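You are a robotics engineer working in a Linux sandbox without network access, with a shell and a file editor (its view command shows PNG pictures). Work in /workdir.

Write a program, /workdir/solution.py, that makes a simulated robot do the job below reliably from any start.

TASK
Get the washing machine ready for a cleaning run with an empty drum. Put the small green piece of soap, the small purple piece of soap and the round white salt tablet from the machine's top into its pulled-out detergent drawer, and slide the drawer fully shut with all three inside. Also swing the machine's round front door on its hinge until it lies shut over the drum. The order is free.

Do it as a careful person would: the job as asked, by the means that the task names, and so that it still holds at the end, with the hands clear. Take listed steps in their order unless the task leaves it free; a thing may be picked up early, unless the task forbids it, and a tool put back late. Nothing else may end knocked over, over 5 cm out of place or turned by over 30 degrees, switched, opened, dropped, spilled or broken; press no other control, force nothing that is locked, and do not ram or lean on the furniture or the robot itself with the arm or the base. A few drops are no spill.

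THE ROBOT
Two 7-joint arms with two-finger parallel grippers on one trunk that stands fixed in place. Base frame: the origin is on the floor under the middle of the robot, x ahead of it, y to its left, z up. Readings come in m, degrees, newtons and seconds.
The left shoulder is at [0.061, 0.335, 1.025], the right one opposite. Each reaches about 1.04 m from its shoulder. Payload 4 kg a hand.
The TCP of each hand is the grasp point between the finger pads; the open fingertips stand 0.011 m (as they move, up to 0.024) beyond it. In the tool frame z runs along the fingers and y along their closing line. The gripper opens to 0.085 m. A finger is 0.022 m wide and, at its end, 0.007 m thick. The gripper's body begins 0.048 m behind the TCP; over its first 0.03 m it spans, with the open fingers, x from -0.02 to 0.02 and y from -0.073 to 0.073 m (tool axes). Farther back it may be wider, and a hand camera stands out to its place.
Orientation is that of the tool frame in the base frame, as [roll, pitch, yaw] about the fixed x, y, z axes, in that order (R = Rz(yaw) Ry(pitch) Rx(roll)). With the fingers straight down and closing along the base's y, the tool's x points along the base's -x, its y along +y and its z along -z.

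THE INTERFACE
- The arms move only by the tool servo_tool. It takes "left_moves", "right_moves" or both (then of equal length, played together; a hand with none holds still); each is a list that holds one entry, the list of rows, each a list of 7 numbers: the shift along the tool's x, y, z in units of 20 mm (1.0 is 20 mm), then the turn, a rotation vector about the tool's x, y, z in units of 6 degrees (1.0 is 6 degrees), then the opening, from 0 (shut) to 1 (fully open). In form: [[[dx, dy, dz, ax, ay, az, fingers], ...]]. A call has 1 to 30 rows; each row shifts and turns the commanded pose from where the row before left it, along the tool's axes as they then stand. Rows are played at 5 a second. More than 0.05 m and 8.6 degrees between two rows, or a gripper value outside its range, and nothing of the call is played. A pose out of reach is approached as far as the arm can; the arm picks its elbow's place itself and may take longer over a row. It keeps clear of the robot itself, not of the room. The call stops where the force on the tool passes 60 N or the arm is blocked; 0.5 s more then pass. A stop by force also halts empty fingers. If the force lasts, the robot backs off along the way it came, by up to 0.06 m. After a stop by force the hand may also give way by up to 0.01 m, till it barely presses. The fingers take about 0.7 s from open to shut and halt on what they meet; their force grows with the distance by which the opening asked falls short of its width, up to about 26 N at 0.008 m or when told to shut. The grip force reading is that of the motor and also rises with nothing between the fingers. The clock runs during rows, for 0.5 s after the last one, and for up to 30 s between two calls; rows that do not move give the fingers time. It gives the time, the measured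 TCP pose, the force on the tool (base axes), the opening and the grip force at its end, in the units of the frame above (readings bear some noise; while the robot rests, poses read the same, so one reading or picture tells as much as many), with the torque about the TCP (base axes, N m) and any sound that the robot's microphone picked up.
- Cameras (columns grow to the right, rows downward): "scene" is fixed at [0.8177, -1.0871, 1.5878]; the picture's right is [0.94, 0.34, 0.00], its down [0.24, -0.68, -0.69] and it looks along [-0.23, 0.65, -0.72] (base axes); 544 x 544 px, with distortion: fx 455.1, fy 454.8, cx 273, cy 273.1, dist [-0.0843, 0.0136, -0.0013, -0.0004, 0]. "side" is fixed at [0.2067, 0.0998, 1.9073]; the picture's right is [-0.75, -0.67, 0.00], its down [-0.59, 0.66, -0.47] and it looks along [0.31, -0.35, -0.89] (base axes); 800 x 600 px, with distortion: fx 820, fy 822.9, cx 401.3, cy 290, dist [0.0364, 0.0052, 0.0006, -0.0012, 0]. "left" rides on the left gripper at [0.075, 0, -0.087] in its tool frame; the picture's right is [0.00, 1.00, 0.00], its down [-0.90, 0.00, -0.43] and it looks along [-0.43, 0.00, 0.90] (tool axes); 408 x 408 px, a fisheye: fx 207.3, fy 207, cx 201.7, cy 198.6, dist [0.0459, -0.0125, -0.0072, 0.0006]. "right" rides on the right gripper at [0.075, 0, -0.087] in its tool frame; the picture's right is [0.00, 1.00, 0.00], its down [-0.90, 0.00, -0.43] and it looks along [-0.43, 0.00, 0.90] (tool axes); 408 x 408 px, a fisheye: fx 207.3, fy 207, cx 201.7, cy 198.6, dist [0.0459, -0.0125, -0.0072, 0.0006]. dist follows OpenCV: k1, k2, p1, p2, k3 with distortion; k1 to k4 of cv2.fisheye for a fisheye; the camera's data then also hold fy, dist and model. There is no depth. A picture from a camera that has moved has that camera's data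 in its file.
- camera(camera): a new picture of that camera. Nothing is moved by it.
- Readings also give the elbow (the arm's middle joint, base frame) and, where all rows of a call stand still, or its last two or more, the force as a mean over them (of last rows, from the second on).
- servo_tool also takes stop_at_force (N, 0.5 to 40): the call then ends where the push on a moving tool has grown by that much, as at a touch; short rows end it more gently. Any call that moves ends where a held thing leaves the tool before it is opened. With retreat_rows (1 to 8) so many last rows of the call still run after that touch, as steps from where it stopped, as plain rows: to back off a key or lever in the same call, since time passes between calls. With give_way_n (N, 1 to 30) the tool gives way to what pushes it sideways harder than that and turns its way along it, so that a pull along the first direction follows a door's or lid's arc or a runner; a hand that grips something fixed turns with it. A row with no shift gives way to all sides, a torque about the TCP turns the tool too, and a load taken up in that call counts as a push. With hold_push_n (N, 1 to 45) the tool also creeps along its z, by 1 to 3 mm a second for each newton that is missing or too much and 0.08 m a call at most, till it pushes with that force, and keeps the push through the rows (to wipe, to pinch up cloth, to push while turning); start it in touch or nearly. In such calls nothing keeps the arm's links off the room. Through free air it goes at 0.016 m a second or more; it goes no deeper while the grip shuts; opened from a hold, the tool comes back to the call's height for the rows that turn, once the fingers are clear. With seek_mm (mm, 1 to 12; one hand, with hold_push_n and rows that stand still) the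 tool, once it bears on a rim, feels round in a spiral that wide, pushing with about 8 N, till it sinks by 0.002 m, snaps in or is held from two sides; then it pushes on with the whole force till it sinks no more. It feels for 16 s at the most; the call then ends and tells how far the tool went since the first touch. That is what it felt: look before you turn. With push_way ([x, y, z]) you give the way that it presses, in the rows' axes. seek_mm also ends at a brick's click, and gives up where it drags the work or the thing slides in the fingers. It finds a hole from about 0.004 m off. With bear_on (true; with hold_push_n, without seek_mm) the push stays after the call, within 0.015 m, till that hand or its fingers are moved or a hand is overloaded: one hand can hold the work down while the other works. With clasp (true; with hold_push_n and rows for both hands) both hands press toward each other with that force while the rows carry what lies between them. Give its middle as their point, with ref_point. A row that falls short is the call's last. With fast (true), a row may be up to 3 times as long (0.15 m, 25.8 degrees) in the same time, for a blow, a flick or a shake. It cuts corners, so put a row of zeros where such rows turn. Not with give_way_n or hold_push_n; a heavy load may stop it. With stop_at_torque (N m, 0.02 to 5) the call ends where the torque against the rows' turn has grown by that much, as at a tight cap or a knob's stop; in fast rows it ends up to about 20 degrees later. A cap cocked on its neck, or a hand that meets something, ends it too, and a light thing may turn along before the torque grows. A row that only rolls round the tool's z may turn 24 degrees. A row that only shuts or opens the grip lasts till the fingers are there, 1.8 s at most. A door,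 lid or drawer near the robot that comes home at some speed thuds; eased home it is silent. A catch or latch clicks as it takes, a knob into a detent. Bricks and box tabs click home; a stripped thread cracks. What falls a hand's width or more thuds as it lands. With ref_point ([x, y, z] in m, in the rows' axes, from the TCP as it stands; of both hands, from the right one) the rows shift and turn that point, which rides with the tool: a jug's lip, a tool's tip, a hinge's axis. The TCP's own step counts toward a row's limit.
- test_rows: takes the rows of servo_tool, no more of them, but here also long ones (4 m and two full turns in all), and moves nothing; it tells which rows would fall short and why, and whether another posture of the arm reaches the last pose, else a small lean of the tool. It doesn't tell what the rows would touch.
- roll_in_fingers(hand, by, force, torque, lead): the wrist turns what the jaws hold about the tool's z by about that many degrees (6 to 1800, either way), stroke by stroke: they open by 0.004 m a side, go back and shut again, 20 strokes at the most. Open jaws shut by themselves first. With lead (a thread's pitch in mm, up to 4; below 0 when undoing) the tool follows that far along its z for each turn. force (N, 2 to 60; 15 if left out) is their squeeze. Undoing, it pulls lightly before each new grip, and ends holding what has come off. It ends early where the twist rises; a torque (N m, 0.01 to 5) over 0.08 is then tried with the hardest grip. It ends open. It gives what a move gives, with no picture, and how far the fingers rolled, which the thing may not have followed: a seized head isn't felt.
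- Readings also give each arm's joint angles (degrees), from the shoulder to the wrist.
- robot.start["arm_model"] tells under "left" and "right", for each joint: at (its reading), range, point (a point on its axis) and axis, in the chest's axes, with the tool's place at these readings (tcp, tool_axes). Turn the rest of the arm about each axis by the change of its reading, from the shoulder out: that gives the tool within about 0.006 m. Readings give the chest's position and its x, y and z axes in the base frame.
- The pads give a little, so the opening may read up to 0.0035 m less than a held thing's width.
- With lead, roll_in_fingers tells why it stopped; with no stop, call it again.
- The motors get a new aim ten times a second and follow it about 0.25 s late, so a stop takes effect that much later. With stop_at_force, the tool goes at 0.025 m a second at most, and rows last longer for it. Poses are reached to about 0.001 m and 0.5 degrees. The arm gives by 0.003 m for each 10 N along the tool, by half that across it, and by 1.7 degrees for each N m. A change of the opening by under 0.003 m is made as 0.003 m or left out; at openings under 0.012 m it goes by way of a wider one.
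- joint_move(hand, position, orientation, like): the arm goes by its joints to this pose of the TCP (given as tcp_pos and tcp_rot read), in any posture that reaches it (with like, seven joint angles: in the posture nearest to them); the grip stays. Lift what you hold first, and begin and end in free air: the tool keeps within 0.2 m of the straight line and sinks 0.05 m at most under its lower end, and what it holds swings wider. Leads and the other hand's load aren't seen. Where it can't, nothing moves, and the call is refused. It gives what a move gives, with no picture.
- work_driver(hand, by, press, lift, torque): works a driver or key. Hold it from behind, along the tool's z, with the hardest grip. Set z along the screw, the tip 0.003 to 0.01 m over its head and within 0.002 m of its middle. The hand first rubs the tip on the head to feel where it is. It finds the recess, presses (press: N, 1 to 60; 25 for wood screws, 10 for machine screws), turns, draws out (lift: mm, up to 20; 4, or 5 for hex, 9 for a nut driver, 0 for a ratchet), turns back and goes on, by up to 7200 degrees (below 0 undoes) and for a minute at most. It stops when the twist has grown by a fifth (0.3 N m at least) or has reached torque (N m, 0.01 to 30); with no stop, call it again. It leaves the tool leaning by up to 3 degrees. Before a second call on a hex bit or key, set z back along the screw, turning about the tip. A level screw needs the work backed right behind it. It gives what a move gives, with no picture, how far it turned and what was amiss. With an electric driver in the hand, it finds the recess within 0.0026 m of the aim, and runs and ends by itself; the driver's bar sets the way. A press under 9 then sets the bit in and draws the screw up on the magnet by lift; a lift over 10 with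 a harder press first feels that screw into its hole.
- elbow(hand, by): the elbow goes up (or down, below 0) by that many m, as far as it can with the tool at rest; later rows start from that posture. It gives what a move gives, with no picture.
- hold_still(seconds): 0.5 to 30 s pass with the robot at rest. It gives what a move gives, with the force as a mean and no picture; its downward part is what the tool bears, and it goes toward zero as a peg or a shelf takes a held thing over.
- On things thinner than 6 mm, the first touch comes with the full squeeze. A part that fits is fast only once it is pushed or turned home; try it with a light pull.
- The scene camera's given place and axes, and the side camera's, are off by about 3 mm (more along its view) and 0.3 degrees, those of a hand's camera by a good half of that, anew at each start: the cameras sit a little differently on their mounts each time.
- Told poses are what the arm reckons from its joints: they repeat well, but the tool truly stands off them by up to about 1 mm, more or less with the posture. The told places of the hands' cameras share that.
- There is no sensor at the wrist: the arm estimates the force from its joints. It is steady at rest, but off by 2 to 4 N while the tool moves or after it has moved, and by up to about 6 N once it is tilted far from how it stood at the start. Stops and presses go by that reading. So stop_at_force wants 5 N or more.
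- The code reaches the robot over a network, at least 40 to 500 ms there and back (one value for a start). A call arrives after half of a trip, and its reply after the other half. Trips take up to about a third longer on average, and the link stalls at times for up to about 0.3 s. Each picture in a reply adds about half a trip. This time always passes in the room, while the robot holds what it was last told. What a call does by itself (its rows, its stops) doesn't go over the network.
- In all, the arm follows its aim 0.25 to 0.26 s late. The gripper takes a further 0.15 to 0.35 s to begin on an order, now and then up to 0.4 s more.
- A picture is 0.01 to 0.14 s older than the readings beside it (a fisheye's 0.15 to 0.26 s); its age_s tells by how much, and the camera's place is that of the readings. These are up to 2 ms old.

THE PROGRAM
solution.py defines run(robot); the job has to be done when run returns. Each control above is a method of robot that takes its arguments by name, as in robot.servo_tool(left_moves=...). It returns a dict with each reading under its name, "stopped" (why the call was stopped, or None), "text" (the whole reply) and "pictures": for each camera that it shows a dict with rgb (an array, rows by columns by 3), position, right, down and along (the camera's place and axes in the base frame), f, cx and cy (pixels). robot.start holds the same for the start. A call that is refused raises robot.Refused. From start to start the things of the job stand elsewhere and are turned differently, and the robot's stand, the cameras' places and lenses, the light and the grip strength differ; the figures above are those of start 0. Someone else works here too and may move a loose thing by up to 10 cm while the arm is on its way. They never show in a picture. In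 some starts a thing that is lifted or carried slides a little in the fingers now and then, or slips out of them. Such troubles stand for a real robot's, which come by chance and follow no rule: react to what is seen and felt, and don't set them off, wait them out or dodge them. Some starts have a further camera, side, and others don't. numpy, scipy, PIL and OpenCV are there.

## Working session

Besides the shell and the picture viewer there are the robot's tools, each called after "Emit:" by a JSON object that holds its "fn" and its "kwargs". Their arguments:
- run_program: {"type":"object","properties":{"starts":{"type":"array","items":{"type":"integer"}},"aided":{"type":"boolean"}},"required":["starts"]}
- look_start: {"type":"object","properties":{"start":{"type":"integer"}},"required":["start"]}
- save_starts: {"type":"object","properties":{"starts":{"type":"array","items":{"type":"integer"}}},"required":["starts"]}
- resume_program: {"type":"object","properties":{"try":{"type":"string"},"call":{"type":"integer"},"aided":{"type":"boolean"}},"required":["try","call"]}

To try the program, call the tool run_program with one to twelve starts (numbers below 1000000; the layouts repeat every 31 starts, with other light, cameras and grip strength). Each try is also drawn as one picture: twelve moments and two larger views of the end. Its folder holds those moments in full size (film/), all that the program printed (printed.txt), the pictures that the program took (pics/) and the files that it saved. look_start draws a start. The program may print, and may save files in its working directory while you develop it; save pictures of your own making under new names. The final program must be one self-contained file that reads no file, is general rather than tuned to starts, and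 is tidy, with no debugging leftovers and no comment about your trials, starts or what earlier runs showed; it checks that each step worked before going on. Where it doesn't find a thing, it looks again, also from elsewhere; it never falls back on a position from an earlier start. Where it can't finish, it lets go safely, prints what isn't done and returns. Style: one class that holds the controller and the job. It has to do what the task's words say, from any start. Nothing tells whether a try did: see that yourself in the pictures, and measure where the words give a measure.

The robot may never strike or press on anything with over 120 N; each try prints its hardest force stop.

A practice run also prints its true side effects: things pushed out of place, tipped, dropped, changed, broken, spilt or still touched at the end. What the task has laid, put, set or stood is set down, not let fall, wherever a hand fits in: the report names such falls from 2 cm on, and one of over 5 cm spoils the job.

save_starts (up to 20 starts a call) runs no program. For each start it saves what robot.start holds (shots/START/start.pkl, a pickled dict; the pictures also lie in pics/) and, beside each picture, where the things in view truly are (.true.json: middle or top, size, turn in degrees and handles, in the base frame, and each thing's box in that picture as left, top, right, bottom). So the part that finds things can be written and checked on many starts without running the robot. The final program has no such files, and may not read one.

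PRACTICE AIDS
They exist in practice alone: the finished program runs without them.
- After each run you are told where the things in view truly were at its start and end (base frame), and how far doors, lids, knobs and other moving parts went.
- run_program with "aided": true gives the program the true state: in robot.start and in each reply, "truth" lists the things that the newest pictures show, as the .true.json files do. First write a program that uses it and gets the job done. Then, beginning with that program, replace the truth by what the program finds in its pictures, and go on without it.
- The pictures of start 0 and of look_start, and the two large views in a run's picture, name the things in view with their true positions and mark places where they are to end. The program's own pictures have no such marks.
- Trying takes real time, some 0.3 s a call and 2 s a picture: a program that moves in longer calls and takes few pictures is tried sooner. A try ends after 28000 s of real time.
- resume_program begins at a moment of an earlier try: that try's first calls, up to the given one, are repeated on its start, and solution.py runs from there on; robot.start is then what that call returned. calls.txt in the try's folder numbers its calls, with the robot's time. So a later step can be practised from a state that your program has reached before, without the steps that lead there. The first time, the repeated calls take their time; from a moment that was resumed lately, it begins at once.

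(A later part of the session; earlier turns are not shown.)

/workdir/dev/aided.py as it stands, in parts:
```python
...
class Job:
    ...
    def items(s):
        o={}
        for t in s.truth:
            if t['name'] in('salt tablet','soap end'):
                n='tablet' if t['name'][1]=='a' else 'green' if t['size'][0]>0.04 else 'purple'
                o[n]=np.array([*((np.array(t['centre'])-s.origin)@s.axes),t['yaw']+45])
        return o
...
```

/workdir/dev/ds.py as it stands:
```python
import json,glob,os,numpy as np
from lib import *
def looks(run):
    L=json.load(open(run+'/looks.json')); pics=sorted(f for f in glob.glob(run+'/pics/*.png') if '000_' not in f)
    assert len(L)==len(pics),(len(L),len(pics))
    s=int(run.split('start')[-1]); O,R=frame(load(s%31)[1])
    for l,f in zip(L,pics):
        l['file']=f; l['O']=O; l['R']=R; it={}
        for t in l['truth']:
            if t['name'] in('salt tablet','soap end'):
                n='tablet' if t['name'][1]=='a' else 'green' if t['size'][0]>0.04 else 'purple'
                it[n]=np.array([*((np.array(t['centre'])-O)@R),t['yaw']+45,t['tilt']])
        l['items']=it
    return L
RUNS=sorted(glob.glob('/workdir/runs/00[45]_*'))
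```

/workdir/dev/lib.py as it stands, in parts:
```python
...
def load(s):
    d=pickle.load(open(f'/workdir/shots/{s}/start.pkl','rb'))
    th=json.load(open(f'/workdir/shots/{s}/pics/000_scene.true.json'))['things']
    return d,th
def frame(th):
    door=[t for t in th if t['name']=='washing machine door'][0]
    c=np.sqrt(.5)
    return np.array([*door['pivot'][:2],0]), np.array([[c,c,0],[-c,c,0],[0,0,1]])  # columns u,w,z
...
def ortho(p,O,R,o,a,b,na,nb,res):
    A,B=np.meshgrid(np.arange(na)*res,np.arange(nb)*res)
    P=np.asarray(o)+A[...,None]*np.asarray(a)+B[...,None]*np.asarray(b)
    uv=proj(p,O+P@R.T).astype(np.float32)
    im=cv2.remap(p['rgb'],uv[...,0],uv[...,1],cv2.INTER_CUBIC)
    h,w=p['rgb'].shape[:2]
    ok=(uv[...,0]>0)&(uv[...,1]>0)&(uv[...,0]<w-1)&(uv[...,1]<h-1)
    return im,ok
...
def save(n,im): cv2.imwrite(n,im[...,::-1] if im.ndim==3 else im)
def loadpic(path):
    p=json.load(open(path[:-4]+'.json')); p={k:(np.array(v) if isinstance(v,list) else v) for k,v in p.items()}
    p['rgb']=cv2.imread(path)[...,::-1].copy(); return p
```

View /workdir/dev/m.png

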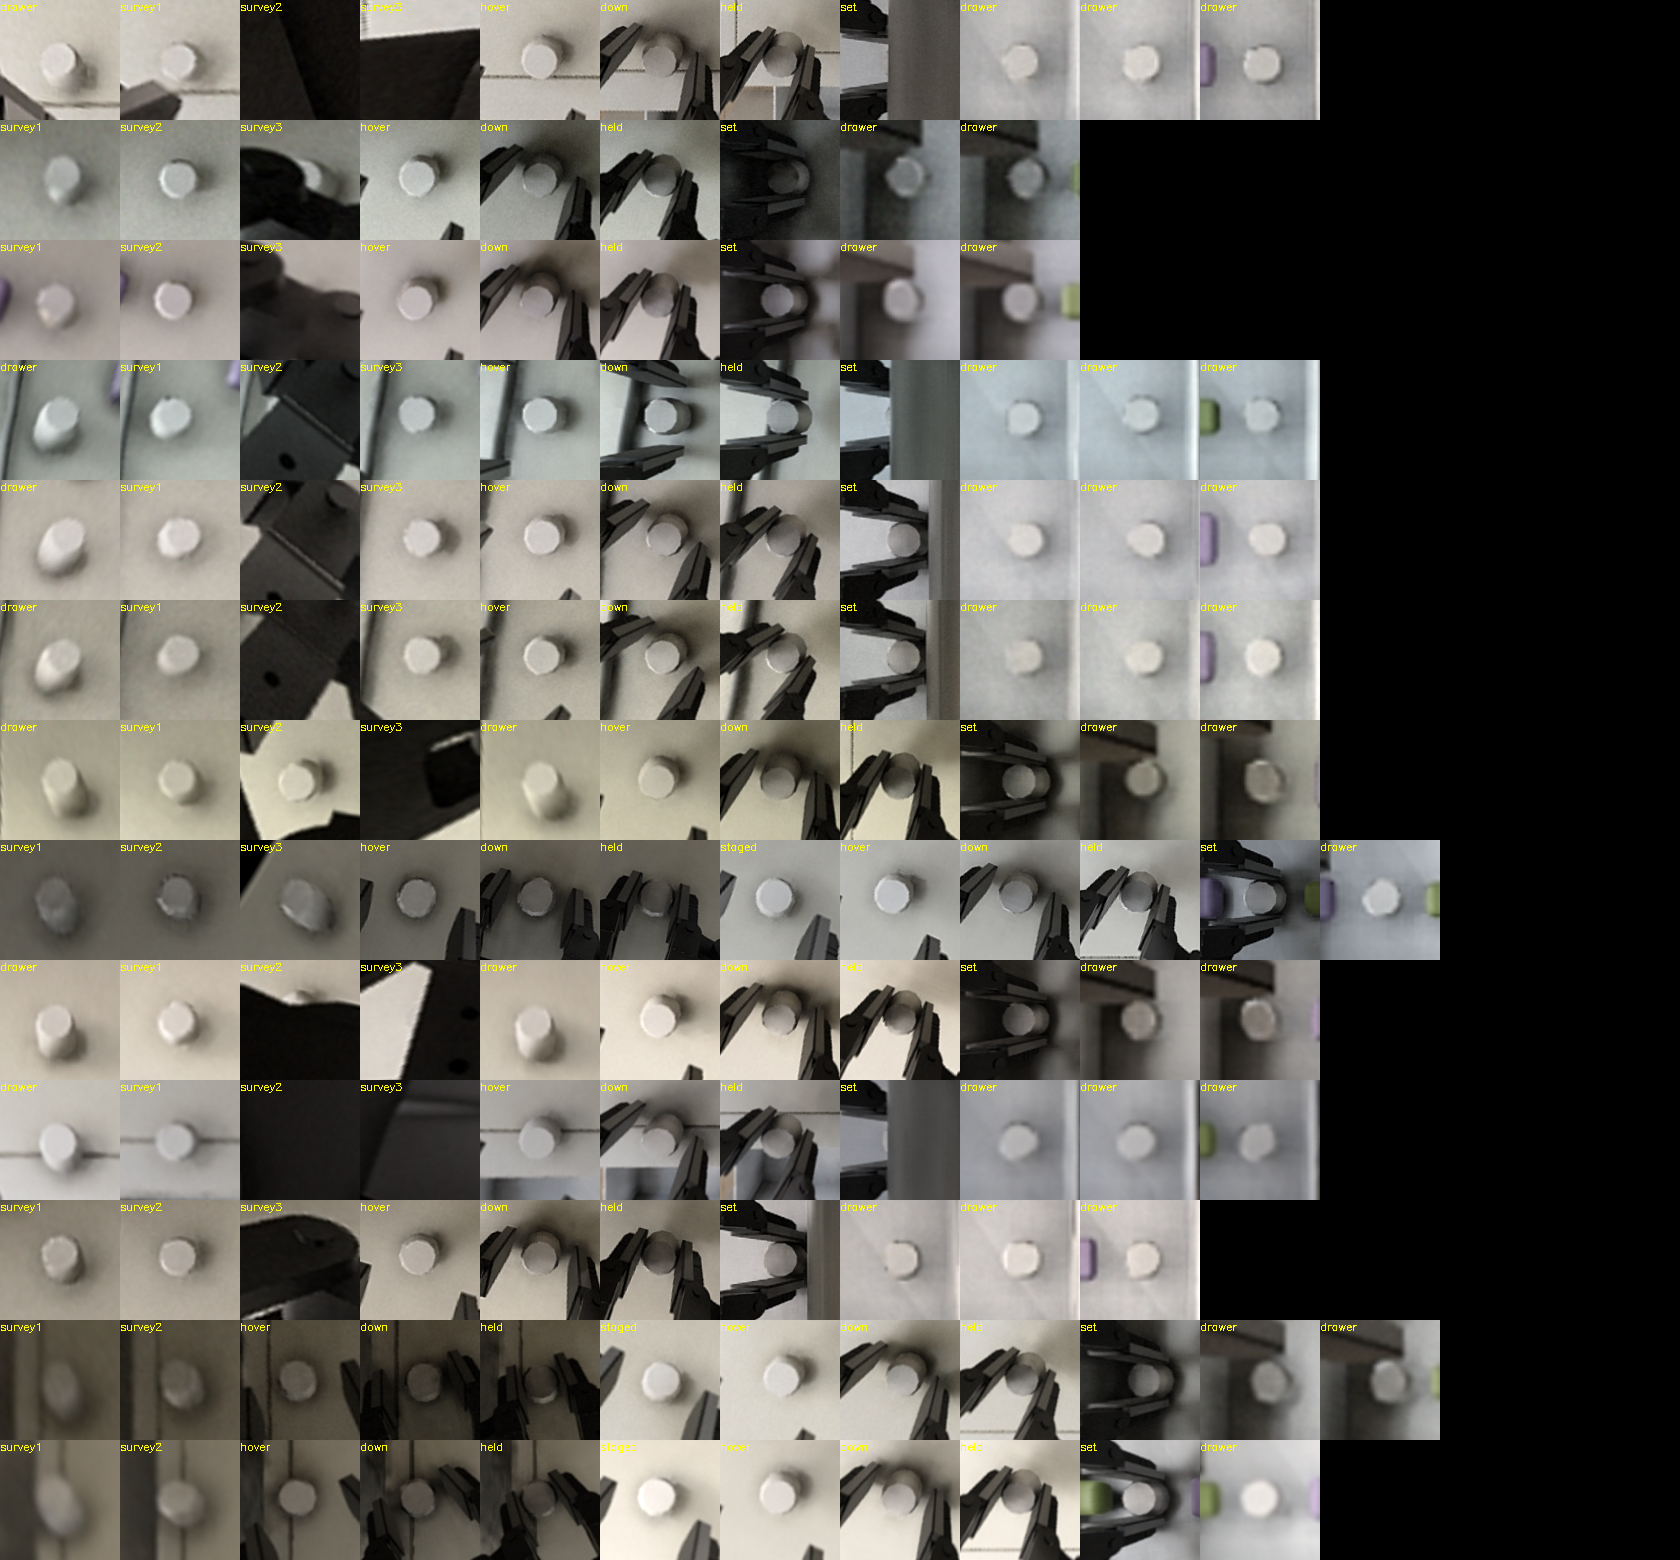

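```bash
cd /workdir/dev; cat > g5.py <<'E'
from ds import *
import matplotlib; matplotlib.use('Agg')
E
python g5.py 2>&1 | tail -1; cat > g5.py <<'E'
from ds import *
np.set_printoptions(suppress=True,precision=2,linewidth=200)
rows=[]
for r in RUNS:
    row=[]
    for l in looks(r):
        if l['cam']!='right': continue
        if l['tag'] in('survey1','survey2') :
            p=loadpic(l['file'])
            im,ok=ortho(p,l['O'],l['R'],[-0.1,0.58,.864],[1,0,0],[0,-1,0],260,230,0.0025)
            g=np.log(cv2.GaussianBlur(im.astype(np.float32),(0,0),0.8)+8)
            m=ok&(im.mean(2)>60); g-=np.median(g[m],0)
            gr=np.minimum((g[...,1]-g[...,2])*0.5,1*(g[...,1]-g[...,0])+0.1)
            gr=g[...,1]-(0.6*g[...,0]+0.4*g[...,2])
            pu=(0.35*g[...,0]+0.65*g[...,2])-g[...,1]
            f=np.stack([pu*600,gr*600,pu*600],-1).clip(0,255).astype(np.uint8)
            row+=[im,f]
    rows.append(np.hstack(row))
a=np.vstack(rows[:7]); b=np.vstack(rows[6:]); save('m.png',np.hstack([a,b]))
E
python g5.py
```

```text
ModuleNotFoundError: No module named 'matplotlib'
```

View /workdir/dev/m.png

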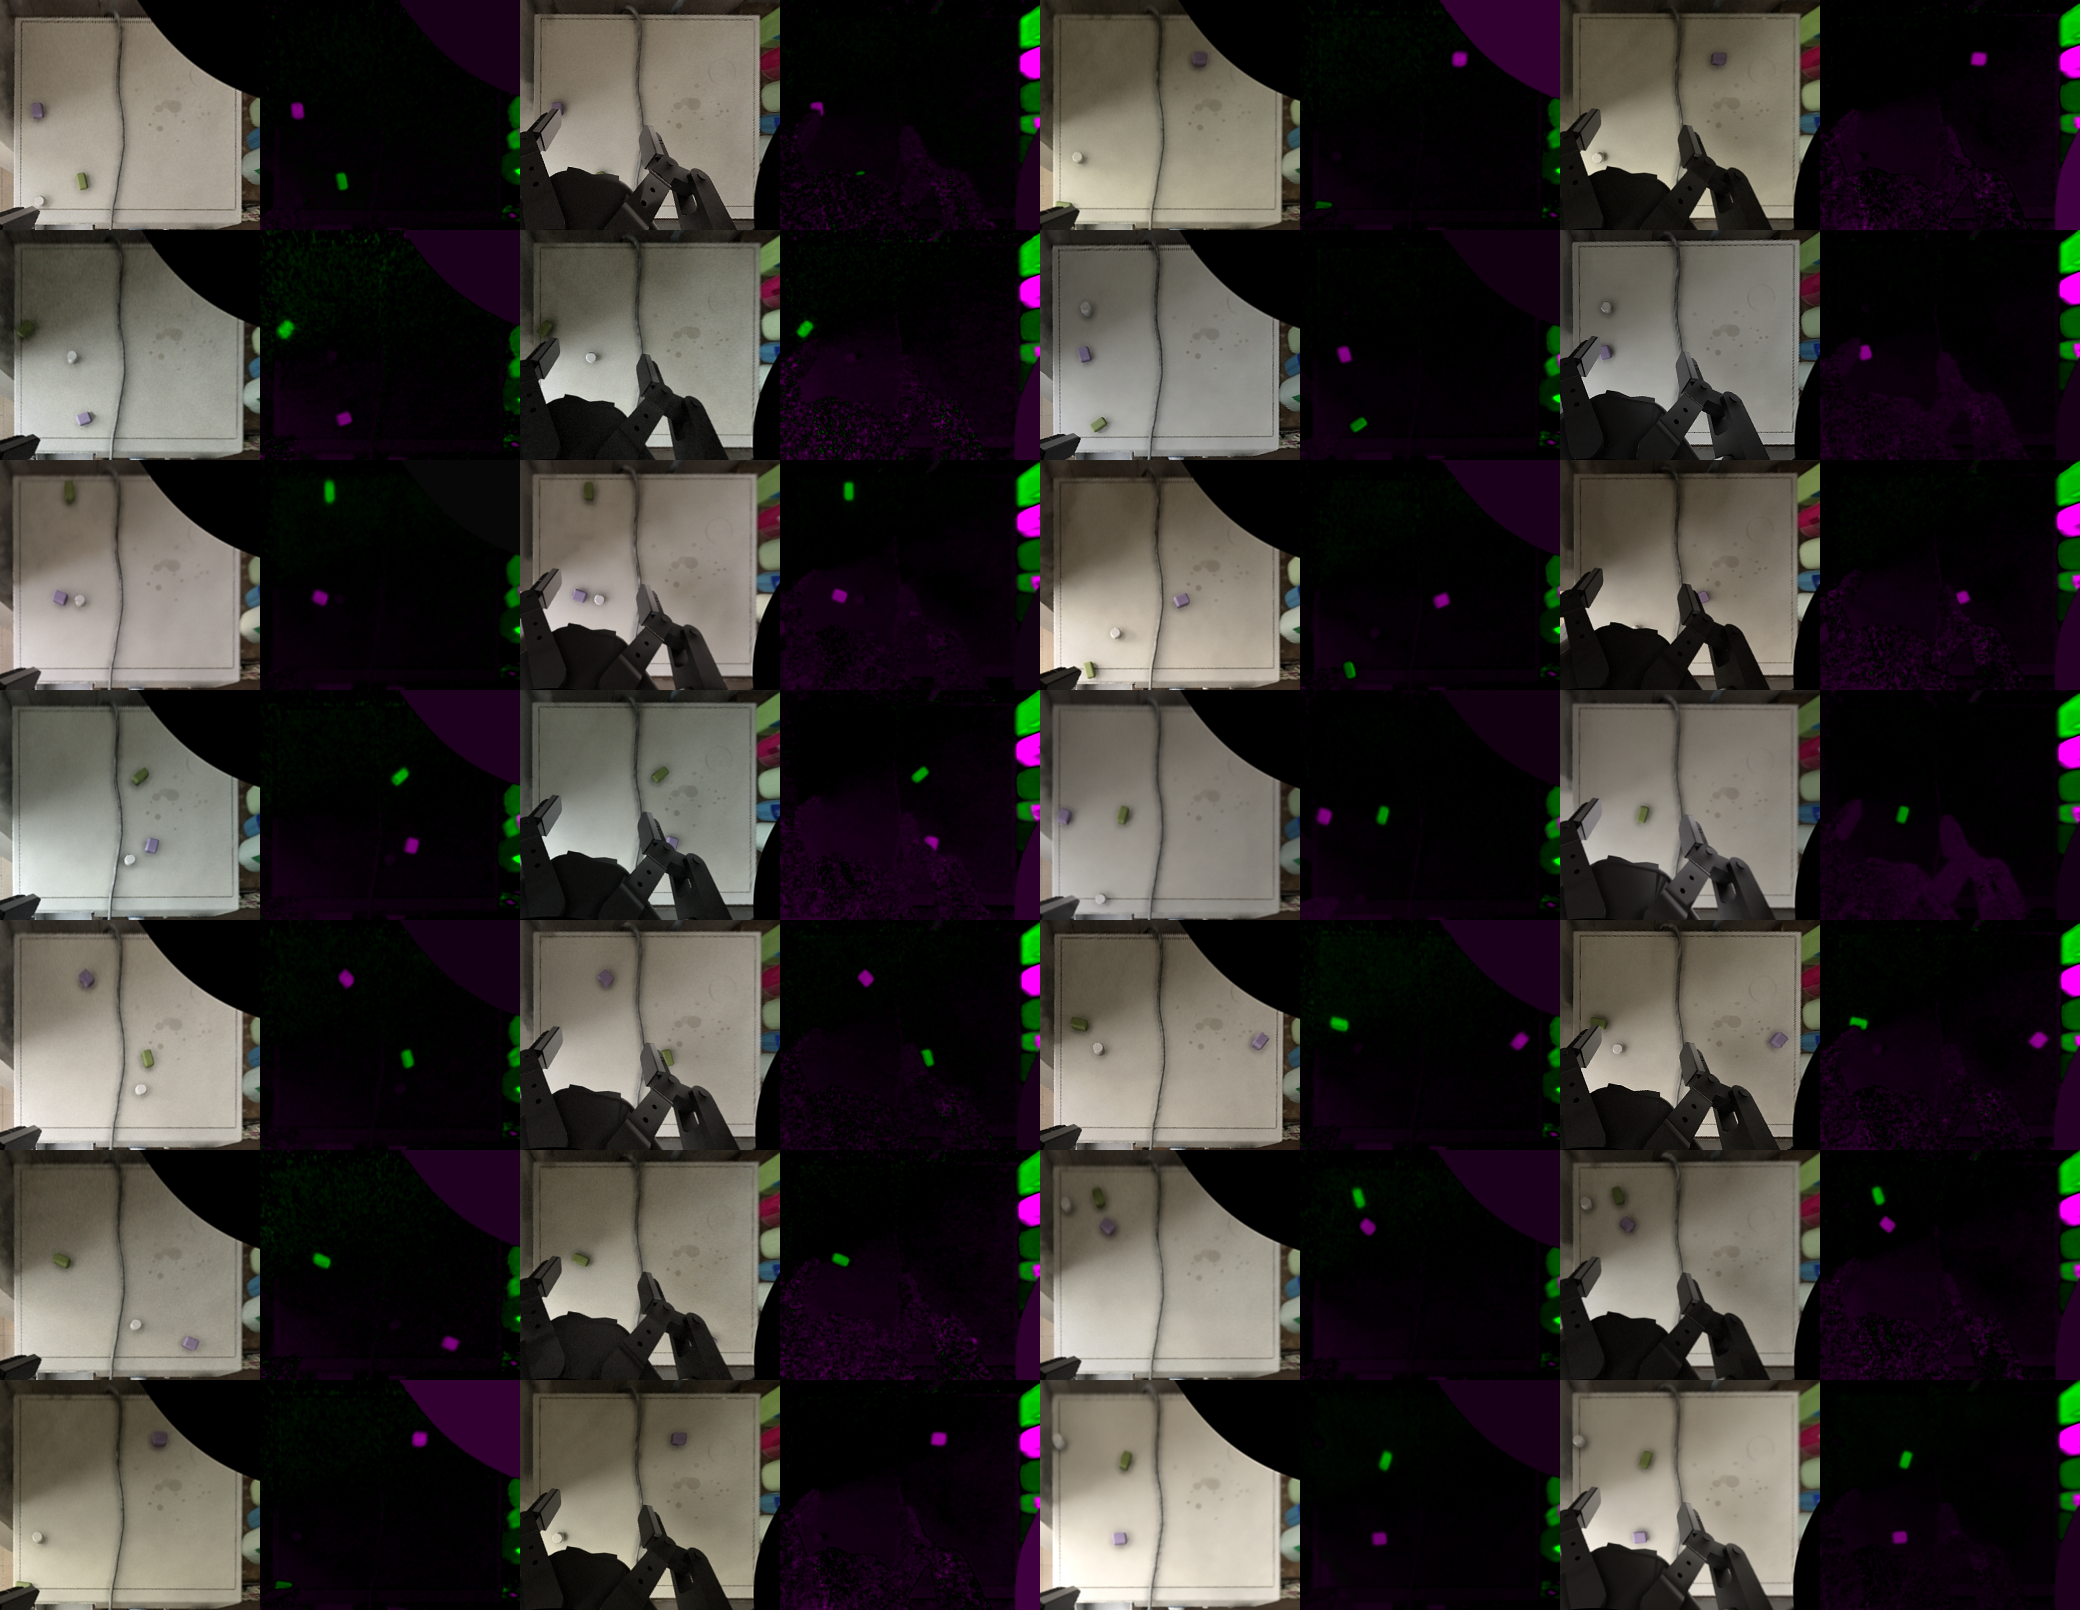

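```bash
cd /workdir/dev; cat > g6.py <<'E'
from ds import *
import itertools
from scipy.spatial.transform import Rotation
def att(h,t): return Rotation.from_euler('ZY',[h,-t],degrees=True).as_matrix()@np.diag([1.,-1,-1])
def tip(g): return np.sqrt(0.0575**2-(g/2-0.0055)**2)-0.033
def mask(p,P,T,g):
    m=np.zeros(p['rgb'].shape[:2],np.uint8); h=g/2; t=tip(g)
    parts=[[(0.012,h-0.0005,t+0.001),(0.012,h+0.008,t+0.001),(0.012,h+0.010,t-0.04),(0.012,h-0.0005,t-0.04)],
           [(0.015,h+0.005,t-0.02),(0.015,h+0.012,t-0.02),(0.015,h+0.035,t-0.052),(0.015,0.078,-0.075),(0.02,0.05,-0.1),(0.02,0.005,-0.1),(0.02,h-0.003,t-0.045)],
           [(0.02,0,-0.048),(0.02,0.02,-0.048),(0.038,0.04,-0.09),(0.038,0,-0.09)]]
    for part in parts:
        for sy in(1,-1):
            c=np.array([np.array(q)*[sx,sy,1] for q in part for sx in(1,-1)])
            pts=np.linspace(c[:,None],c[None],6).reshape(-1,3)
            uv=proj2(p,P+pts@T.T)
            cv2.fillConvexPoly(m,cv2.convexHull(uv.round().astype(np.int32)),1)
    return m
def proj2(p,P):
    d=P-p['position']; x=d@p['right']; y=d@p['down']; z=d@p['along']; k=p['dist']
    r=np.hypot(x,y)+1e-12; t=np.arctan2(r,z); t2=np.minimum(t,1.2)**2
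    td=t*(1+t2*(k[0]+t2*(k[1]+t2*(k[2]+t2*k[3]))))
    return np.stack([x/r*td*p['f']+p['cx'],y/r*td*p['fy']+p['cy']],-1)
if __name__=='__main__':
  ims=[]
  for r in RUNS[:12:3]:
    L=looks(r)
    for tag in('survey1','hover green','held purple','door'):
        l=[l for l in L if l['tag']==tag][0]; p=loadpic(l['file']); q=np.array(l['pose'])
        m=mask(p,l['O']+l['R']@q[:3],l['R']@att(*q[3:]),l['gap'])
        im=((p['rgb']/255)**0.6*255).astype(np.uint8); cv2.drawContours(im,cv2.findContours(m,cv2.RETR_LIST,1)[0],-1,(255,0,0),1); ims.append(im)
  save('m.png',np.vstack([np.hstack(ims[i:i+4]) for i in range(0,16,4)]))
  o=[]
  for s in range(40):
    p=load(s)[0]['pictures']['right']; yy,xx=np.mgrid[:p['rgb'].shape[0],:p['rgb'].shape[1]]
    rr=np.hypot((xx-p['cx'])/p['f'],(yy-p['cy'])/p['fy']); g=p['rgb'].max(2)
    o.append((p['rgb'].shape[0],round(p['f']),round(float(np.percentile(rr[g>40],99.95)),3)))
  print(o)
E
python g6.py
```

```text
[(408, 207, 1.151), (408, 207, 1.151), (408, 207, 1.148), (408, 207, 1.152), (408, 207, 1.148), (408, 207, 1.151), (408, 207, 1.152), (408, 207, 1.151), (408, 207, 1.153), (408, 207, 1.151), (408, 207, 1.152), (408, 207, 1.151), (408, 207, 1.151), (408, 207, 1.151), (408, 207, 1.151), (408, 207, 1.151), (408, 207, 1.151), (408, 207, 1.151), (408, 207, 1.15), (408, 207, 1.151), (408, 207, 1.151), (408, 207, 1.15), (408, 207, 1.148), (408, 207, 1.15), (408, 207, 1.151), (408, 207, 1.151), (408, 207, 1.15), (408, 207, 1.148), (408, 207, 1.151), (408, 207, 1.152), (408, 207, 1.151), (408, 207, 1.151), (408, 207, 1.15), (408, 207, 1.148), (408, 207, 1.151), (408, 207, 1.15), (408, 207, 1.151), (408, 207, 1.151), (408, 207, 1.152), (408, 207, 1.148)]
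```

View /workdir/dev/m.png

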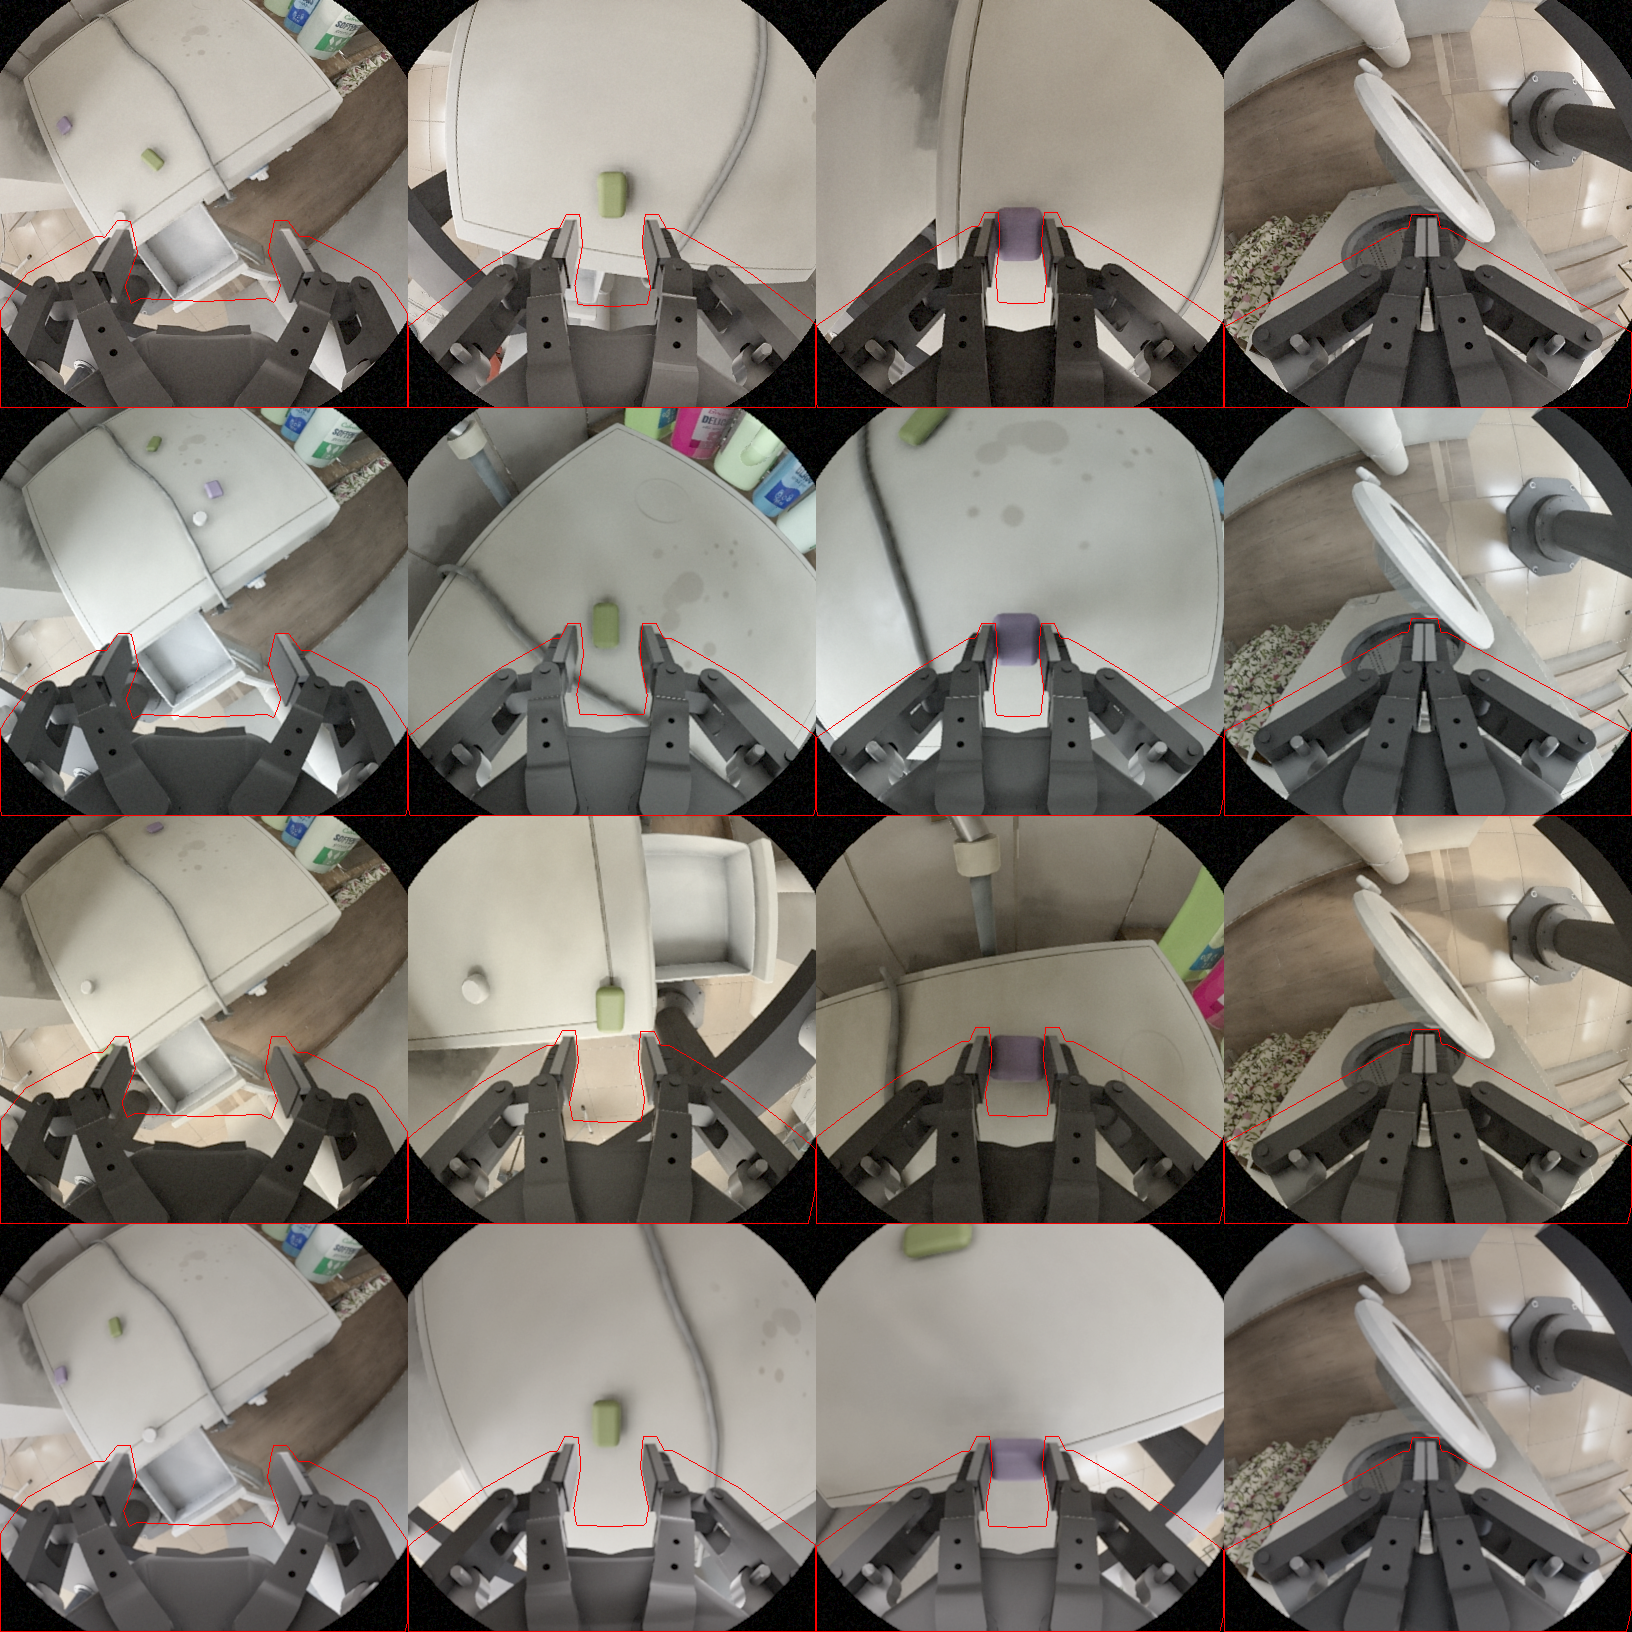

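```bash
cd /workdir/dev; cat > g7.py <<'E'
from ds import *
import re
np.set_printoptions(suppress=True,precision=2,linewidth=220)
d,th=load(0); m=d['arm_model']['right']
print(m if not isinstance(m,dict) else {k:v for k,v in m.items()})
def swivel(S,E,W):
    a=W-S; a/=np.linalg.norm(a); up=np.array([0,0,1])-a*a[2]; up/=np.linalg.norm(up); left=np.cross(up,a); e=E-S
    return np.degrees(np.arctan2(e@left,e@up))
for s in range(31):
    d,th=load(s); O,R=frame(th); S=np.array([0.061,-0.335,1.025]); P=np.array(d['right_tcp_pos'])
    print(s,P,(P-O)@R,np.round(d['right_tcp_rot']),np.round(d['right_joint angles']),round(swivel(S,np.array(d['right_elbow']),P+[0,0,.31])),'L',np.array(d['left_tcp_pos']))
E
python g7.py
```

```text
{'at': [46.58, 17.06, 85.65, 84.53, -17.11, 93.93, -142.31], 'range': [[-175.0, 175.0], [-126.0, 126.0], [-175.0, 175.0], [2.0, 145.0], [-175.0, 175.0], [-117.0, 117.0], [-175.0, 175.0]], 'point': [[0.06, -0.33, -0.1284], [0.0639, -0.3337, 0.0], [0.111, -0.2932, 0.2011], [0.1572, -0.2437, 0.4004], [0.3257, -0.3659, 0.4129], [0.4094, -0.4304, 0.4202], [0.4097, -0.4301, 0.2527]], 'axis': [[0.0, 0.0, 1.0], [-0.7264, 0.6873, 0.0], [-0.2016, -0.2131, -0.956], [0.6001, 0.7446, -0.2925], [-0.7898, 0.6095, -0.0689], [0.6109, 0.7917, 0.001], [-0.0009, -0.0006, 1.0]], 'slides': [False, False, False, False, False, False, False], 'tcp': [0.4098, -0.4301, 0.1107], 'tool_axes': [[-1.0, -0.0006, -0.0009], [-0.0006, 1.0, 0.0006], [0.0009, 0.0006, -1.0]]}
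0 [ 0.41 -0.43  1.14] [ 0.03 -0.19  1.14] [ 180.    0. -180.] [  47.   17.   86.   84.  -17.   94. -142.] 28 L [0.52 0.45 1.09]
1 [ 0.41 -0.45  1.13] [ 0.09 -0.26  1.13] [-180.    0.  180.] [  41.   18.   84.   84.  -18.   94. -139.] 30 L [0.4  0.42 1.13]
2 [ 0.41 -0.48  1.09] [ 0.16 -0.23  1.09] [180.   0. 180.] [  16.   11.   49.   90.   -8.   83. -147.] 12 L [ 0.45 -0.09  1.07]
3 [ 0.45 -0.57  1.04] [ 0.2  -0.31  1.04] [-180.    0.  180.] [ -11.   22.   30.   83.  -11.   79. -138.] 13 L [ 0.54 -0.04  1.06]
4 [ 0.34 -0.48  1.06] [ 0.12 -0.33  1.06] [ 180.    0. -180.] [ -11.    2.   19.  102.   -1.   76. -150.] 1 L [ 0.54 -0.02  1.08]
5 [ 0.48 -0.57  1.05] [ 0.23 -0.29  1.05] [180.   0. 180.] [  -9.   26.   35.   75.  -15.   83. -138.] 17 L [0.46 0.   1.15]
6 [ 0.52 -0.43  1.06] [ 0.15 -0.17  1.06] [-180.    0.  180.] [  25.   30.   63.   78.  -27.   87. -144.] 34 L [ 0.46 -0.02  1.15]
7 [ 0.44 -0.44  1.12] [ 0.11 -0.23  1.12] [-180.    0. -180.] [  30.   18.   65.   82.  -16.   90. -146.] 24 L [ 0.46 -0.04  1.15]
8 [ 0.44 -0.44  1.13] [ 0.16 -0.18  1.13] [ 180.    0. -180.] [  30.   18.   65.   80.  -16.   92. -146.] 24 L [ 0.46 -0.04  1.15]
9 [ 0.27 -0.37  1.12] [-0.06 -0.31  1.12] [ 180.    0. -180.] [ -78.  -21.  -40.  104.  -14.   93. -140.] 32 L [0.52 0.45 1.04]
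10 [ 0.39 -0.46  1.15] [ 0.14 -0.23  1.15] [180.   0. 180.] [  -3.    5.   22.   82.   -2.   93. -156.] 3 L [ 0.46 -0.02  1.15]
11 [ 0.47 -0.49  1.11] [ 0.21 -0.19  1.11] [180.   0. 180.] [  12.   21.   52.   75.  -17.   91. -143.] 23 L [ 0.54 -0.01  1.08]
12 [ 0.41 -0.47  1.09] [ 0.16 -0.22  1.09] [-180.    0. -180.] [  26.   14.   62.   89.  -12.   85. -144.] 17 L [0.4  0.42 1.14]
13 [ 0.41 -0.44  1.13] [ 0.08 -0.25  1.13] [-180.    0.  180.] [  46.   15.   82.   86.  -15.   92. -144.] 25 L [0.4  0.43 1.15]
14 [ 0.5  -0.56  1.05] [ 0.19 -0.22  1.05] [-180.    0. -180.] [  -4.   29.   41.   73.  -19.   84. -137.] 22 L [ 0.54 -0.06  1.07]
15 [ 0.38 -0.52  1.13] [ 0.12 -0.23  1.13] [-180.    0. -180.] [  -3.    8.   33.   84.   -4.   90. -144.] 6 L [ 0.38 -0.02  1.05]
16 [ 0.47 -0.55  1.05] [ 0.26 -0.29  1.05] [ 180.    0. -180.] [  -6.   23.   34.   80.  -13.   80. -139.] 15 L [ 0.46 -0.06  1.15]
17 [ 0.3  -0.45  1.14] [ 0.02 -0.33  1.14] [180.  -0. 180.] [ -72.   -6.  -39.   93.   -4.   92. -147.] 8 L [0.52 0.45 1.05]
18 [ 0.39 -0.43  1.13] [ 0.12 -0.26  1.13] [ 180.    0. -180.] [  53.   12.   86.   88.  -12.   92. -146.] 21 L [ 0.46 -0.04  1.15]
19 [ 0.41 -0.47  1.11] [ 0.16 -0.22  1.11] [-180.    0. -180.] [  26.   13.   62.   85.  -12.   88. -144.] 18 L [ 0.45 -0.07  1.08]
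20 [ 0.37 -0.53  1.07] [ 0.12 -0.35  1.07] [180.   0. 180.] [ -12.    8.   26.   94.   -4.   78. -142.] 4 L [0.4  0.42 1.13]
21 [ 0.43 -0.45  1.14] [ 0.16 -0.19  1.14] [-180.    0. -180.] [  28.   16.   64.   78.  -14.   94. -146.] 22 L [ 0.46 -0.01  1.15]
22 [ 0.43 -0.48  1.07] [ 0.18 -0.21  1.07] [ 180.    0. -180.] [  17.   16.   53.   88.  -13.   82. -143.] 18 L [ 0.46 -0.06  1.13]
23 [ 0.48 -0.58  1.05] [ 0.28 -0.26  1.05] [-180.    0. -180.] [  -9.   27.   37.   74.  -16.   84. -135.] 19 L [ 0.37 -0.05  1.08]
24 [ 0.47 -0.57  1.06] [ 0.27 -0.25  1.06] [-180.    0.  180.] [  -6.   26.   40.   76.  -16.   84. -136.] 20 L [ 0.54 -0.08  1.05]
25 [ 0.26 -0.38  1.13] [-0.06 -0.21  1.13] [ 180.   -0. -180.] [ -76.  -21.  -38.  102.  -13.   94. -141.] 30 L [ 0.46 -0.06  1.15]
26 [ 0.37 -0.46  1.15] [ 0.07 -0.29  1.15] [ 180.    0. -180.] [  -4.    3.   20.   84.   -1.   93. -156.] 1 L [ 0.54 -0.02  1.08]
27 [ 0.42 -0.51  1.08] [ 0.14 -0.35  1.08] [180.   0. 180.] [  10.   15.   49.   87.  -12.   83. -140.] 16 L [ 0.37 -0.04  1.06]
28 [ 0.26 -0.38  1.08] [-0.01 -0.32  1.08] [-180.    0. -180.] [ -79.  -22.  -39.  112.  -14.   86. -137.] 30 L [ 0.54 -0.07  1.02]
29 [ 0.43 -0.45  1.1 ] [ 0.16 -0.19  1.1 ] [180.   0. 180.] [  29.   16.   64.   86.  -15.   87. -145.] 22 L [ 0.45 -0.07  1.02]
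30 [ 0.43 -0.56  1.09] [ 0.18 -0.23  1.09] [-180.    0.  180.] [  -4.   19.   42.   80.  -12.   86. -135.] 16 L [0.52 0.45 1.07]
```

```bash
cd /workdir/dev; cat > g8.py <<'E'
from ds import *
import re
from g6 import att
np.set_printoptions(suppress=True,precision=2,linewidth=220)
def swivel(S,E,W):
    a=W-S; a/=np.linalg.norm(a); up=np.array([0,0,1])-a*a[2]; up/=np.linalg.norm(up); left=np.cross(up,a); e=E-S
    return np.degrees(np.arctan2(e@left,e@up))
for r in RUNS:
    s=int(r.split('start')[-1]); O,R=frame(load(s)[1]); S=(np.array([0.061,-0.335,1.025])-O)@R; o=[]
    for l in open(r+'/printed.txt'):
        m=re.match(r'\s+t \S+ \[(.*?)\].* q \[(.*?)\] el \[(.*?)\]',l)
        if m:
            p=np.array(m[1].split(),float); q=np.array(m[2].split(','),float); e=np.array(m[3].split(),float)
            o.append('%d%s'%(swivel(S,e,p[:3]-0.31*att(*p[3:])[:,2]),'*' if q[5]<0 else ''))
    print(s,S,' '.join(o))
E
python g8.py
```

```text
2 [-0.18 -0.37  1.02] 2 2 0 7 9 7 8 7 19 14 14 6 9 10 10 10 24 17 16 8 12 12 12 13 30 18 17 10 30 25 28 34 35 22 30
1 [-0.23 -0.42  1.02] 14 10 6 16 28 28 28 28 31 26 23 19 23 25 17 20 31 21 22 21 -13 -14 -13 -14 -17 17 17 19 14 11 10 11 6 5 7 5 16 12 11 9 21 13 17 23 26 19 27
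11 [-0.19 -0.37  1.02] 3 3 0 9 32 34 34 34 27 20 19 9 17 20 18 20 24 17 16 7 -15 -19 -19 -15 -11* -12* -8* 5 6 7 6 15 11 10 3 15 6 11 16 26 10 23
12 [-0.19 -0.37  1.02] 3 3 3 12 36 31 33 35 28 20 21 9 15 16 16 16 27 16 15 10 30 27 31 28 -1 -3* 0 4 4 4 3 13 9 9 3 14 5 10 16 -29* -27* 9
13 [-0.23 -0.42  1.02] 13 10 4 14 18 20 22 20 32 23 23 19 -30 -27 -26 -32 -44* -43* -40* -46* -45* -44* -45* -28* -23* -22* -16* -37* -42* -38* -42* -31* -31* -26* 27 23 25 23 33 26 26 22 38 36 37 44 46 42 48
14 [-0.28 -0.37  1.02] 3 0 -8 0 5 5 4 5 17 11 10 8 -3 -1 -1 -1 15 10 9 9 -3 -3 -3 -3 0 -1 0 1 3 4 2 13 9 9 6 18 10 16 20 16 9 22
19 [-0.19 -0.37  1.02] 3 3 3 13 27 26 26 26 30 23 21 10 21 20 21 21 29 20 20 11 -19 -21 -18 -22 -27* -27* -22* 18 16 17 16 26 19 20 9 24 20 23 30 35 25 32
27 [-0.23 -0.47  1.02] 6 -1 -11 0 3 5 5 5 10 9 9 9 -18 -21 -22 -18 0 -1 0 -1 0 -3 -3 13 11 10 9 -6 -8 -6 -8 -2* -3* -3 -9 -7 -8 -7 7 7 8 7 13 8 12 17 -17* -16* -17*
28 [-0.18 -0.42  1.02] -42 -64 -73 -70 -72 -73 -73 -73 -56 -53 -54 -42 -69 -72 -71 -72 -58 -53 -51 -45 -59 -56 -61 -59 -58 -59 -60 -66 -66 -66 -66 -53 -50 -49 -40 -13 -12 -13 -8 -6* -41 -41
29 [-0.19 -0.37  1.02] 3 3 5 12 16 15 15 16 27 20 21 9 33 33 34 33 24 15 16 7 15 18 14 15 28 18 16 10 27 23 23 31 40 30 38
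4 [-0.18 -0.42  1.02] -2 -4 -18 -8 -11 -13 -13 -14 4 4 5 2 -14 -14 -13 -13 -8 -9 -8 4 5 5 5 1 0 -1 0 -17 -18 -21 -22 6* 6* 5* -7 -5 -6 -8 5 2 4 3 8 1 6 12 -17* -16* -16*
6 [-0.23 -0.42  1.02] 8 6 2 11 24 23 21 24 0 -2 -1 3 2 1 2 14 9 11 7 -39 -42 -42 -39 -9* -9* -7* 6 4 6 4 13 10 8 8 -48 -52 -48 -49 -14* -15* -13* 3 4 4 4 12 9 9 8 18 11 15 22 25 15 24
8 [-0.19 -0.37  1.02] 3 3 5 12 35 38 35 36 34 26 24 15 18 19 17 19 7 5 9 8 8 10 9 17 10 9 5 -20 -19 -20 -21 -1 -4* 0 5 6 6 6 16 10 10 3 15 6 12 16 26 10 21
```

```bash
cd /workdir/dev; cat > g9.py <<'E'
import re,sys
for s,a,b in((13,11,37),(11,19,29),(12,36,42),(6,18,27)):
    k=0; print('start',s)
    for l in open(f'/workdir/runs/005_start{s}/printed.txt'):
        m=re.match(r'\s+t (\S+) \[(.*?)\].* q \[(.*?)\] el \[(.*?)\]',l)
        if m:
            if a<=k<b: print(k,m[1],[round(float(x),2) for x in m[2].split()],[round(float(x)) for x in m[3].split(',')],m[4])
            k+=1
E
python g9.py
```

```text
start 13
11 29.1 [0.06, -0.1, 1.0, 0.28, 15.1] [53, 19, 57, 103, -7, 56, -41] -0.25 -0.28  1.42
12 33.1 [0.28, 0.2, 0.93, 105.18, 53.8] [-19, 70, -28, 35, -28, 62, 84]  0.12 -0.26  1.17
13 34.2 [0.27, 0.22, 0.89, 104.68, 54.3] [-18, 73, -29, 36, -28, 58, 85]  0.12 -0.24  1.15
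14 35.8 [0.27, 0.22, 0.88, 105.04, 53.7] [-17, 75, -28, 33, -28, 58, 85]  0.12 -0.23  1.14
15 38.2 [0.27, 0.22, 0.89, 105.06, 54.2] [-17, 74, -28, 33, -28, 59, 84]  0.12 -0.24  1.14
16 40.9 [0.07, 0.12, 0.9, 64.8, 53.9] [-25, 53, -58, 119, -36, -42, 66]  0.08 -0.31  1.28
17 42.8 [0.07, 0.12, 0.88, 64.82, 53.9] [-24, 56, -57, 120, -33, -44, 64]  0.08 -0.31  1.27
18 44.9 [0.05, 0.1, 0.93, 64.72, 53.9] [-28, 45, -60, 123, -40, -38, 64]  0.05 -0.34  1.32
19 48.9 [0.07, 0.13, 0.94, 65.4, -0.2] [-1, 58, -52, 48, -138, -88, 166]  0.02 -0.18  1.25
20 50.0 [0.07, 0.13, 0.9, 64.9, 0.0] [-2, 60, -52, 52, -137, -83, 163]  0.03 -0.18  1.24
21 51.3 [0.07, 0.13, 0.88, 64.9, 0.0] [-2, 61, -51, 55, -136, -80, 162]  0.03 -0.18  1.23
22 53.9 [0.07, 0.13, 0.9, 64.9, 0.0] [-2, 60, -52, 53, -136, -83, 162]  0.03 -0.18  1.24
23 56.4 [0.0, 0.08, 0.9, 0.2, 0.1] [-1, 47, -40, 75, -150, -69, 94] -0.02 -0.21  1.32
24 58.9 [-0.01, -0.06, 0.76, -0.2, -0.2] [-9, 46, -32, 109, -140, -36, 87]  0.01 -0.25  1.32
25 60.4 [-0.01, -0.06, 0.75, -0.2, -0.2] [-8, 48, -31, 109, -139, -36, 86]  0.01 -0.24  1.31
26 64.5 [0.06, -0.1, 1.0, 0.2, 14.9] [-24, 20, -46, 100, -148, -63, 102] -0.11 -0.38  1.42
27 68.9 [0.09, 0.41, 0.93, 58.1, 48.2] [14, 66, -42, 45, -106, -40, 131] -0.04 -0.1   1.2 
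28 70.1 [0.1, 0.42, 0.89, 58.2, 48.1] [15, 71, -42, 41, -105, -38, 132] -0.03 -0.08  1.16
29 71.5 [0.11, 0.43, 0.88, 57.67, 48.0] [16, 74, -42, 38, -105, -38, 133] -0.04 -0.07  1.15
30 74.4 [0.11, 0.43, 0.89, 57.75, 48.1] [16, 73, -43, 37, -106, -40, 135] -0.04 -0.08  1.15
31 77.3 [0.07, 0.12, 0.9, 65.02, 48.3] [-18, 44, -46, 115, -43, -27, 64]  0.02 -0.3   1.33
32 78.8 [0.07, 0.12, 0.88, 65.1, 47.9] [-17, 47, -46, 115, -41, -30, 63]  0.03 -0.29  1.32
33 81.1 [0.06, 0.1, 0.93, 65.03, 47.9] [-20, 37, -46, 118, -48, -23, 65] -0.01 -0.32  1.37
34 85.0 [0.07, 0.14, 0.93, 67.3, -0.3] [26, 53, 31, 46, -24, 85, 18] -0.13 -0.1   1.27
35 86.1 [0.07, 0.14, 0.89, 66.8, 0.3] [27, 54, 30, 52, -25, 78, 19] -0.13 -0.1   1.27
36 87.7 [0.07, 0.14, 0.87, 67.3, -0.2] [27, 55, 30, 54, -24, 76, 19] -0.13 -0.09  1.26
start 11
19 58.4 [0.06, -0.1, 1.0, -0.02, 15.0] [64, 7, 58, 113, 7, 54, -56] -0.2  -0.32  1.44
20 63.6 [0.07, 0.47, 0.93, 89.63, 47.6] [16, 62, -16, 45, -9, 30, 32] -0.01 -0.05  1.22
21 65.1 [0.07, 0.49, 0.89, 90.15, 48.1] [17, 67, -17, 41, -9, 29, 34] -0.   -0.03  1.19
22 66.5 [0.07, 0.5, 0.88, 90.15, 48.1] [18, 70, -17, 39, -9, 28, 34] -0.   -0.02  1.17
23 69.3 [0.07, 0.5, 0.9, 90.13, 47.9] [18, 69, -16, 37, -9, 31, 33] -0.01 -0.02  1.18
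24 73.0 [0.07, 0.12, 0.9, 64.78, 48.1] [-1, 31, -22, 128, -15, -26, 23] -0.03 -0.22  1.39
25 74.7 [0.07, 0.12, 0.88, 64.95, 48.2] [-1, 35, -22, 129, -14, -31, 22] -0.02 -0.21  1.37
26 77.0 [0.05, 0.1, 0.93, 64.83, 47.7] [-2, 23, -22, 130, -15, -20, 22] -0.07 -0.26  1.41
27 79.8 [0.07, 0.13, 0.94, 65.2, 0.3] [23, 40, 10, 70, -7, 71, 8] -0.08 -0.12  1.35
28 81.1 [0.07, 0.13, 0.9, 65.2, 0.0] [23, 42, 10, 74, -7, 65, 8] -0.08 -0.11  1.34
start 12
36 101.4 [0.04, -0.01, 0.8, -90.28, -17.0] [13, 32, 12, 124, -58, 21, -85] -0.06 -0.18  1.38
37 103.5 [0.1, -0.12, 0.88, -89.69, -10.5] [12, 21, 31, 120, -31, 40, -95] -0.1  -0.25  1.42
38 105.1 [0.12, -0.22, 0.8, -99.9, 0.1] [4, 32, 32, 125, -33, 32, -92] -0.04 -0.2   1.38
39 108.4 [0.11, -0.32, 0.74, -134.96, -11.7] [-71, 45, -40, 143, -63, -22, -74]  0.08 -0.51  1.32
40 110.0 [0.12, -0.32, 0.75, -135.35, -12.72] [-71, 46, -41, 142, -60, -25, -77]  0.07 -0.51  1.32
41 113.0 [0.25, -0.16, 0.8, -89.77, -10.0] [-15, 40, 16, 102, -31, 41, -83]  0.05 -0.24  1.35
start 6
18 47.4 [0.06, -0.1, 1.0, 0.06, 15.1] [32, 14, 28, 102, 6, 55, -54] -0.21 -0.32  1.43
19 51.7 [-0.03, 0.42, 0.93, 104.53, 47.7] [9, 67, -42, 43, 10, 37, 39] -0.01 -0.11  1.19
20 52.9 [-0.03, 0.43, 0.89, 104.55, 47.8] [11, 71, -41, 41, 10, 36, 40] -0.01 -0.1   1.16
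21 54.4 [-0.03, 0.44, 0.88, 104.5, 48.2] [12, 73, -41, 38, 10, 35, 41] -0.01 -0.09  1.15
22 56.6 [-0.03, 0.44, 0.9, 104.47, 47.9] [12, 72, -41, 37, 10, 37, 40] -0.02 -0.09  1.16
23 59.8 [0.07, 0.12, 0.9, 64.87, 48.1] [3, 35, -14, 116, -4, -18, 14] -0.07 -0.25  1.37
24 61.2 [0.07, 0.12, 0.88, 64.9, 48.3] [3, 38, -14, 116, -4, -21, 14] -0.06 -0.23  1.36
25 63.5 [0.06, 0.1, 0.93, 64.85, 47.8] [2, 28, -14, 118, -4, -14, 13] -0.1  -0.28  1.39
26 65.9 [0.07, 0.13, 0.94, 58.3, 0.4] [19, 49, 9, 51, -7, 80, 1] -0.1  -0.14  1.3 
```

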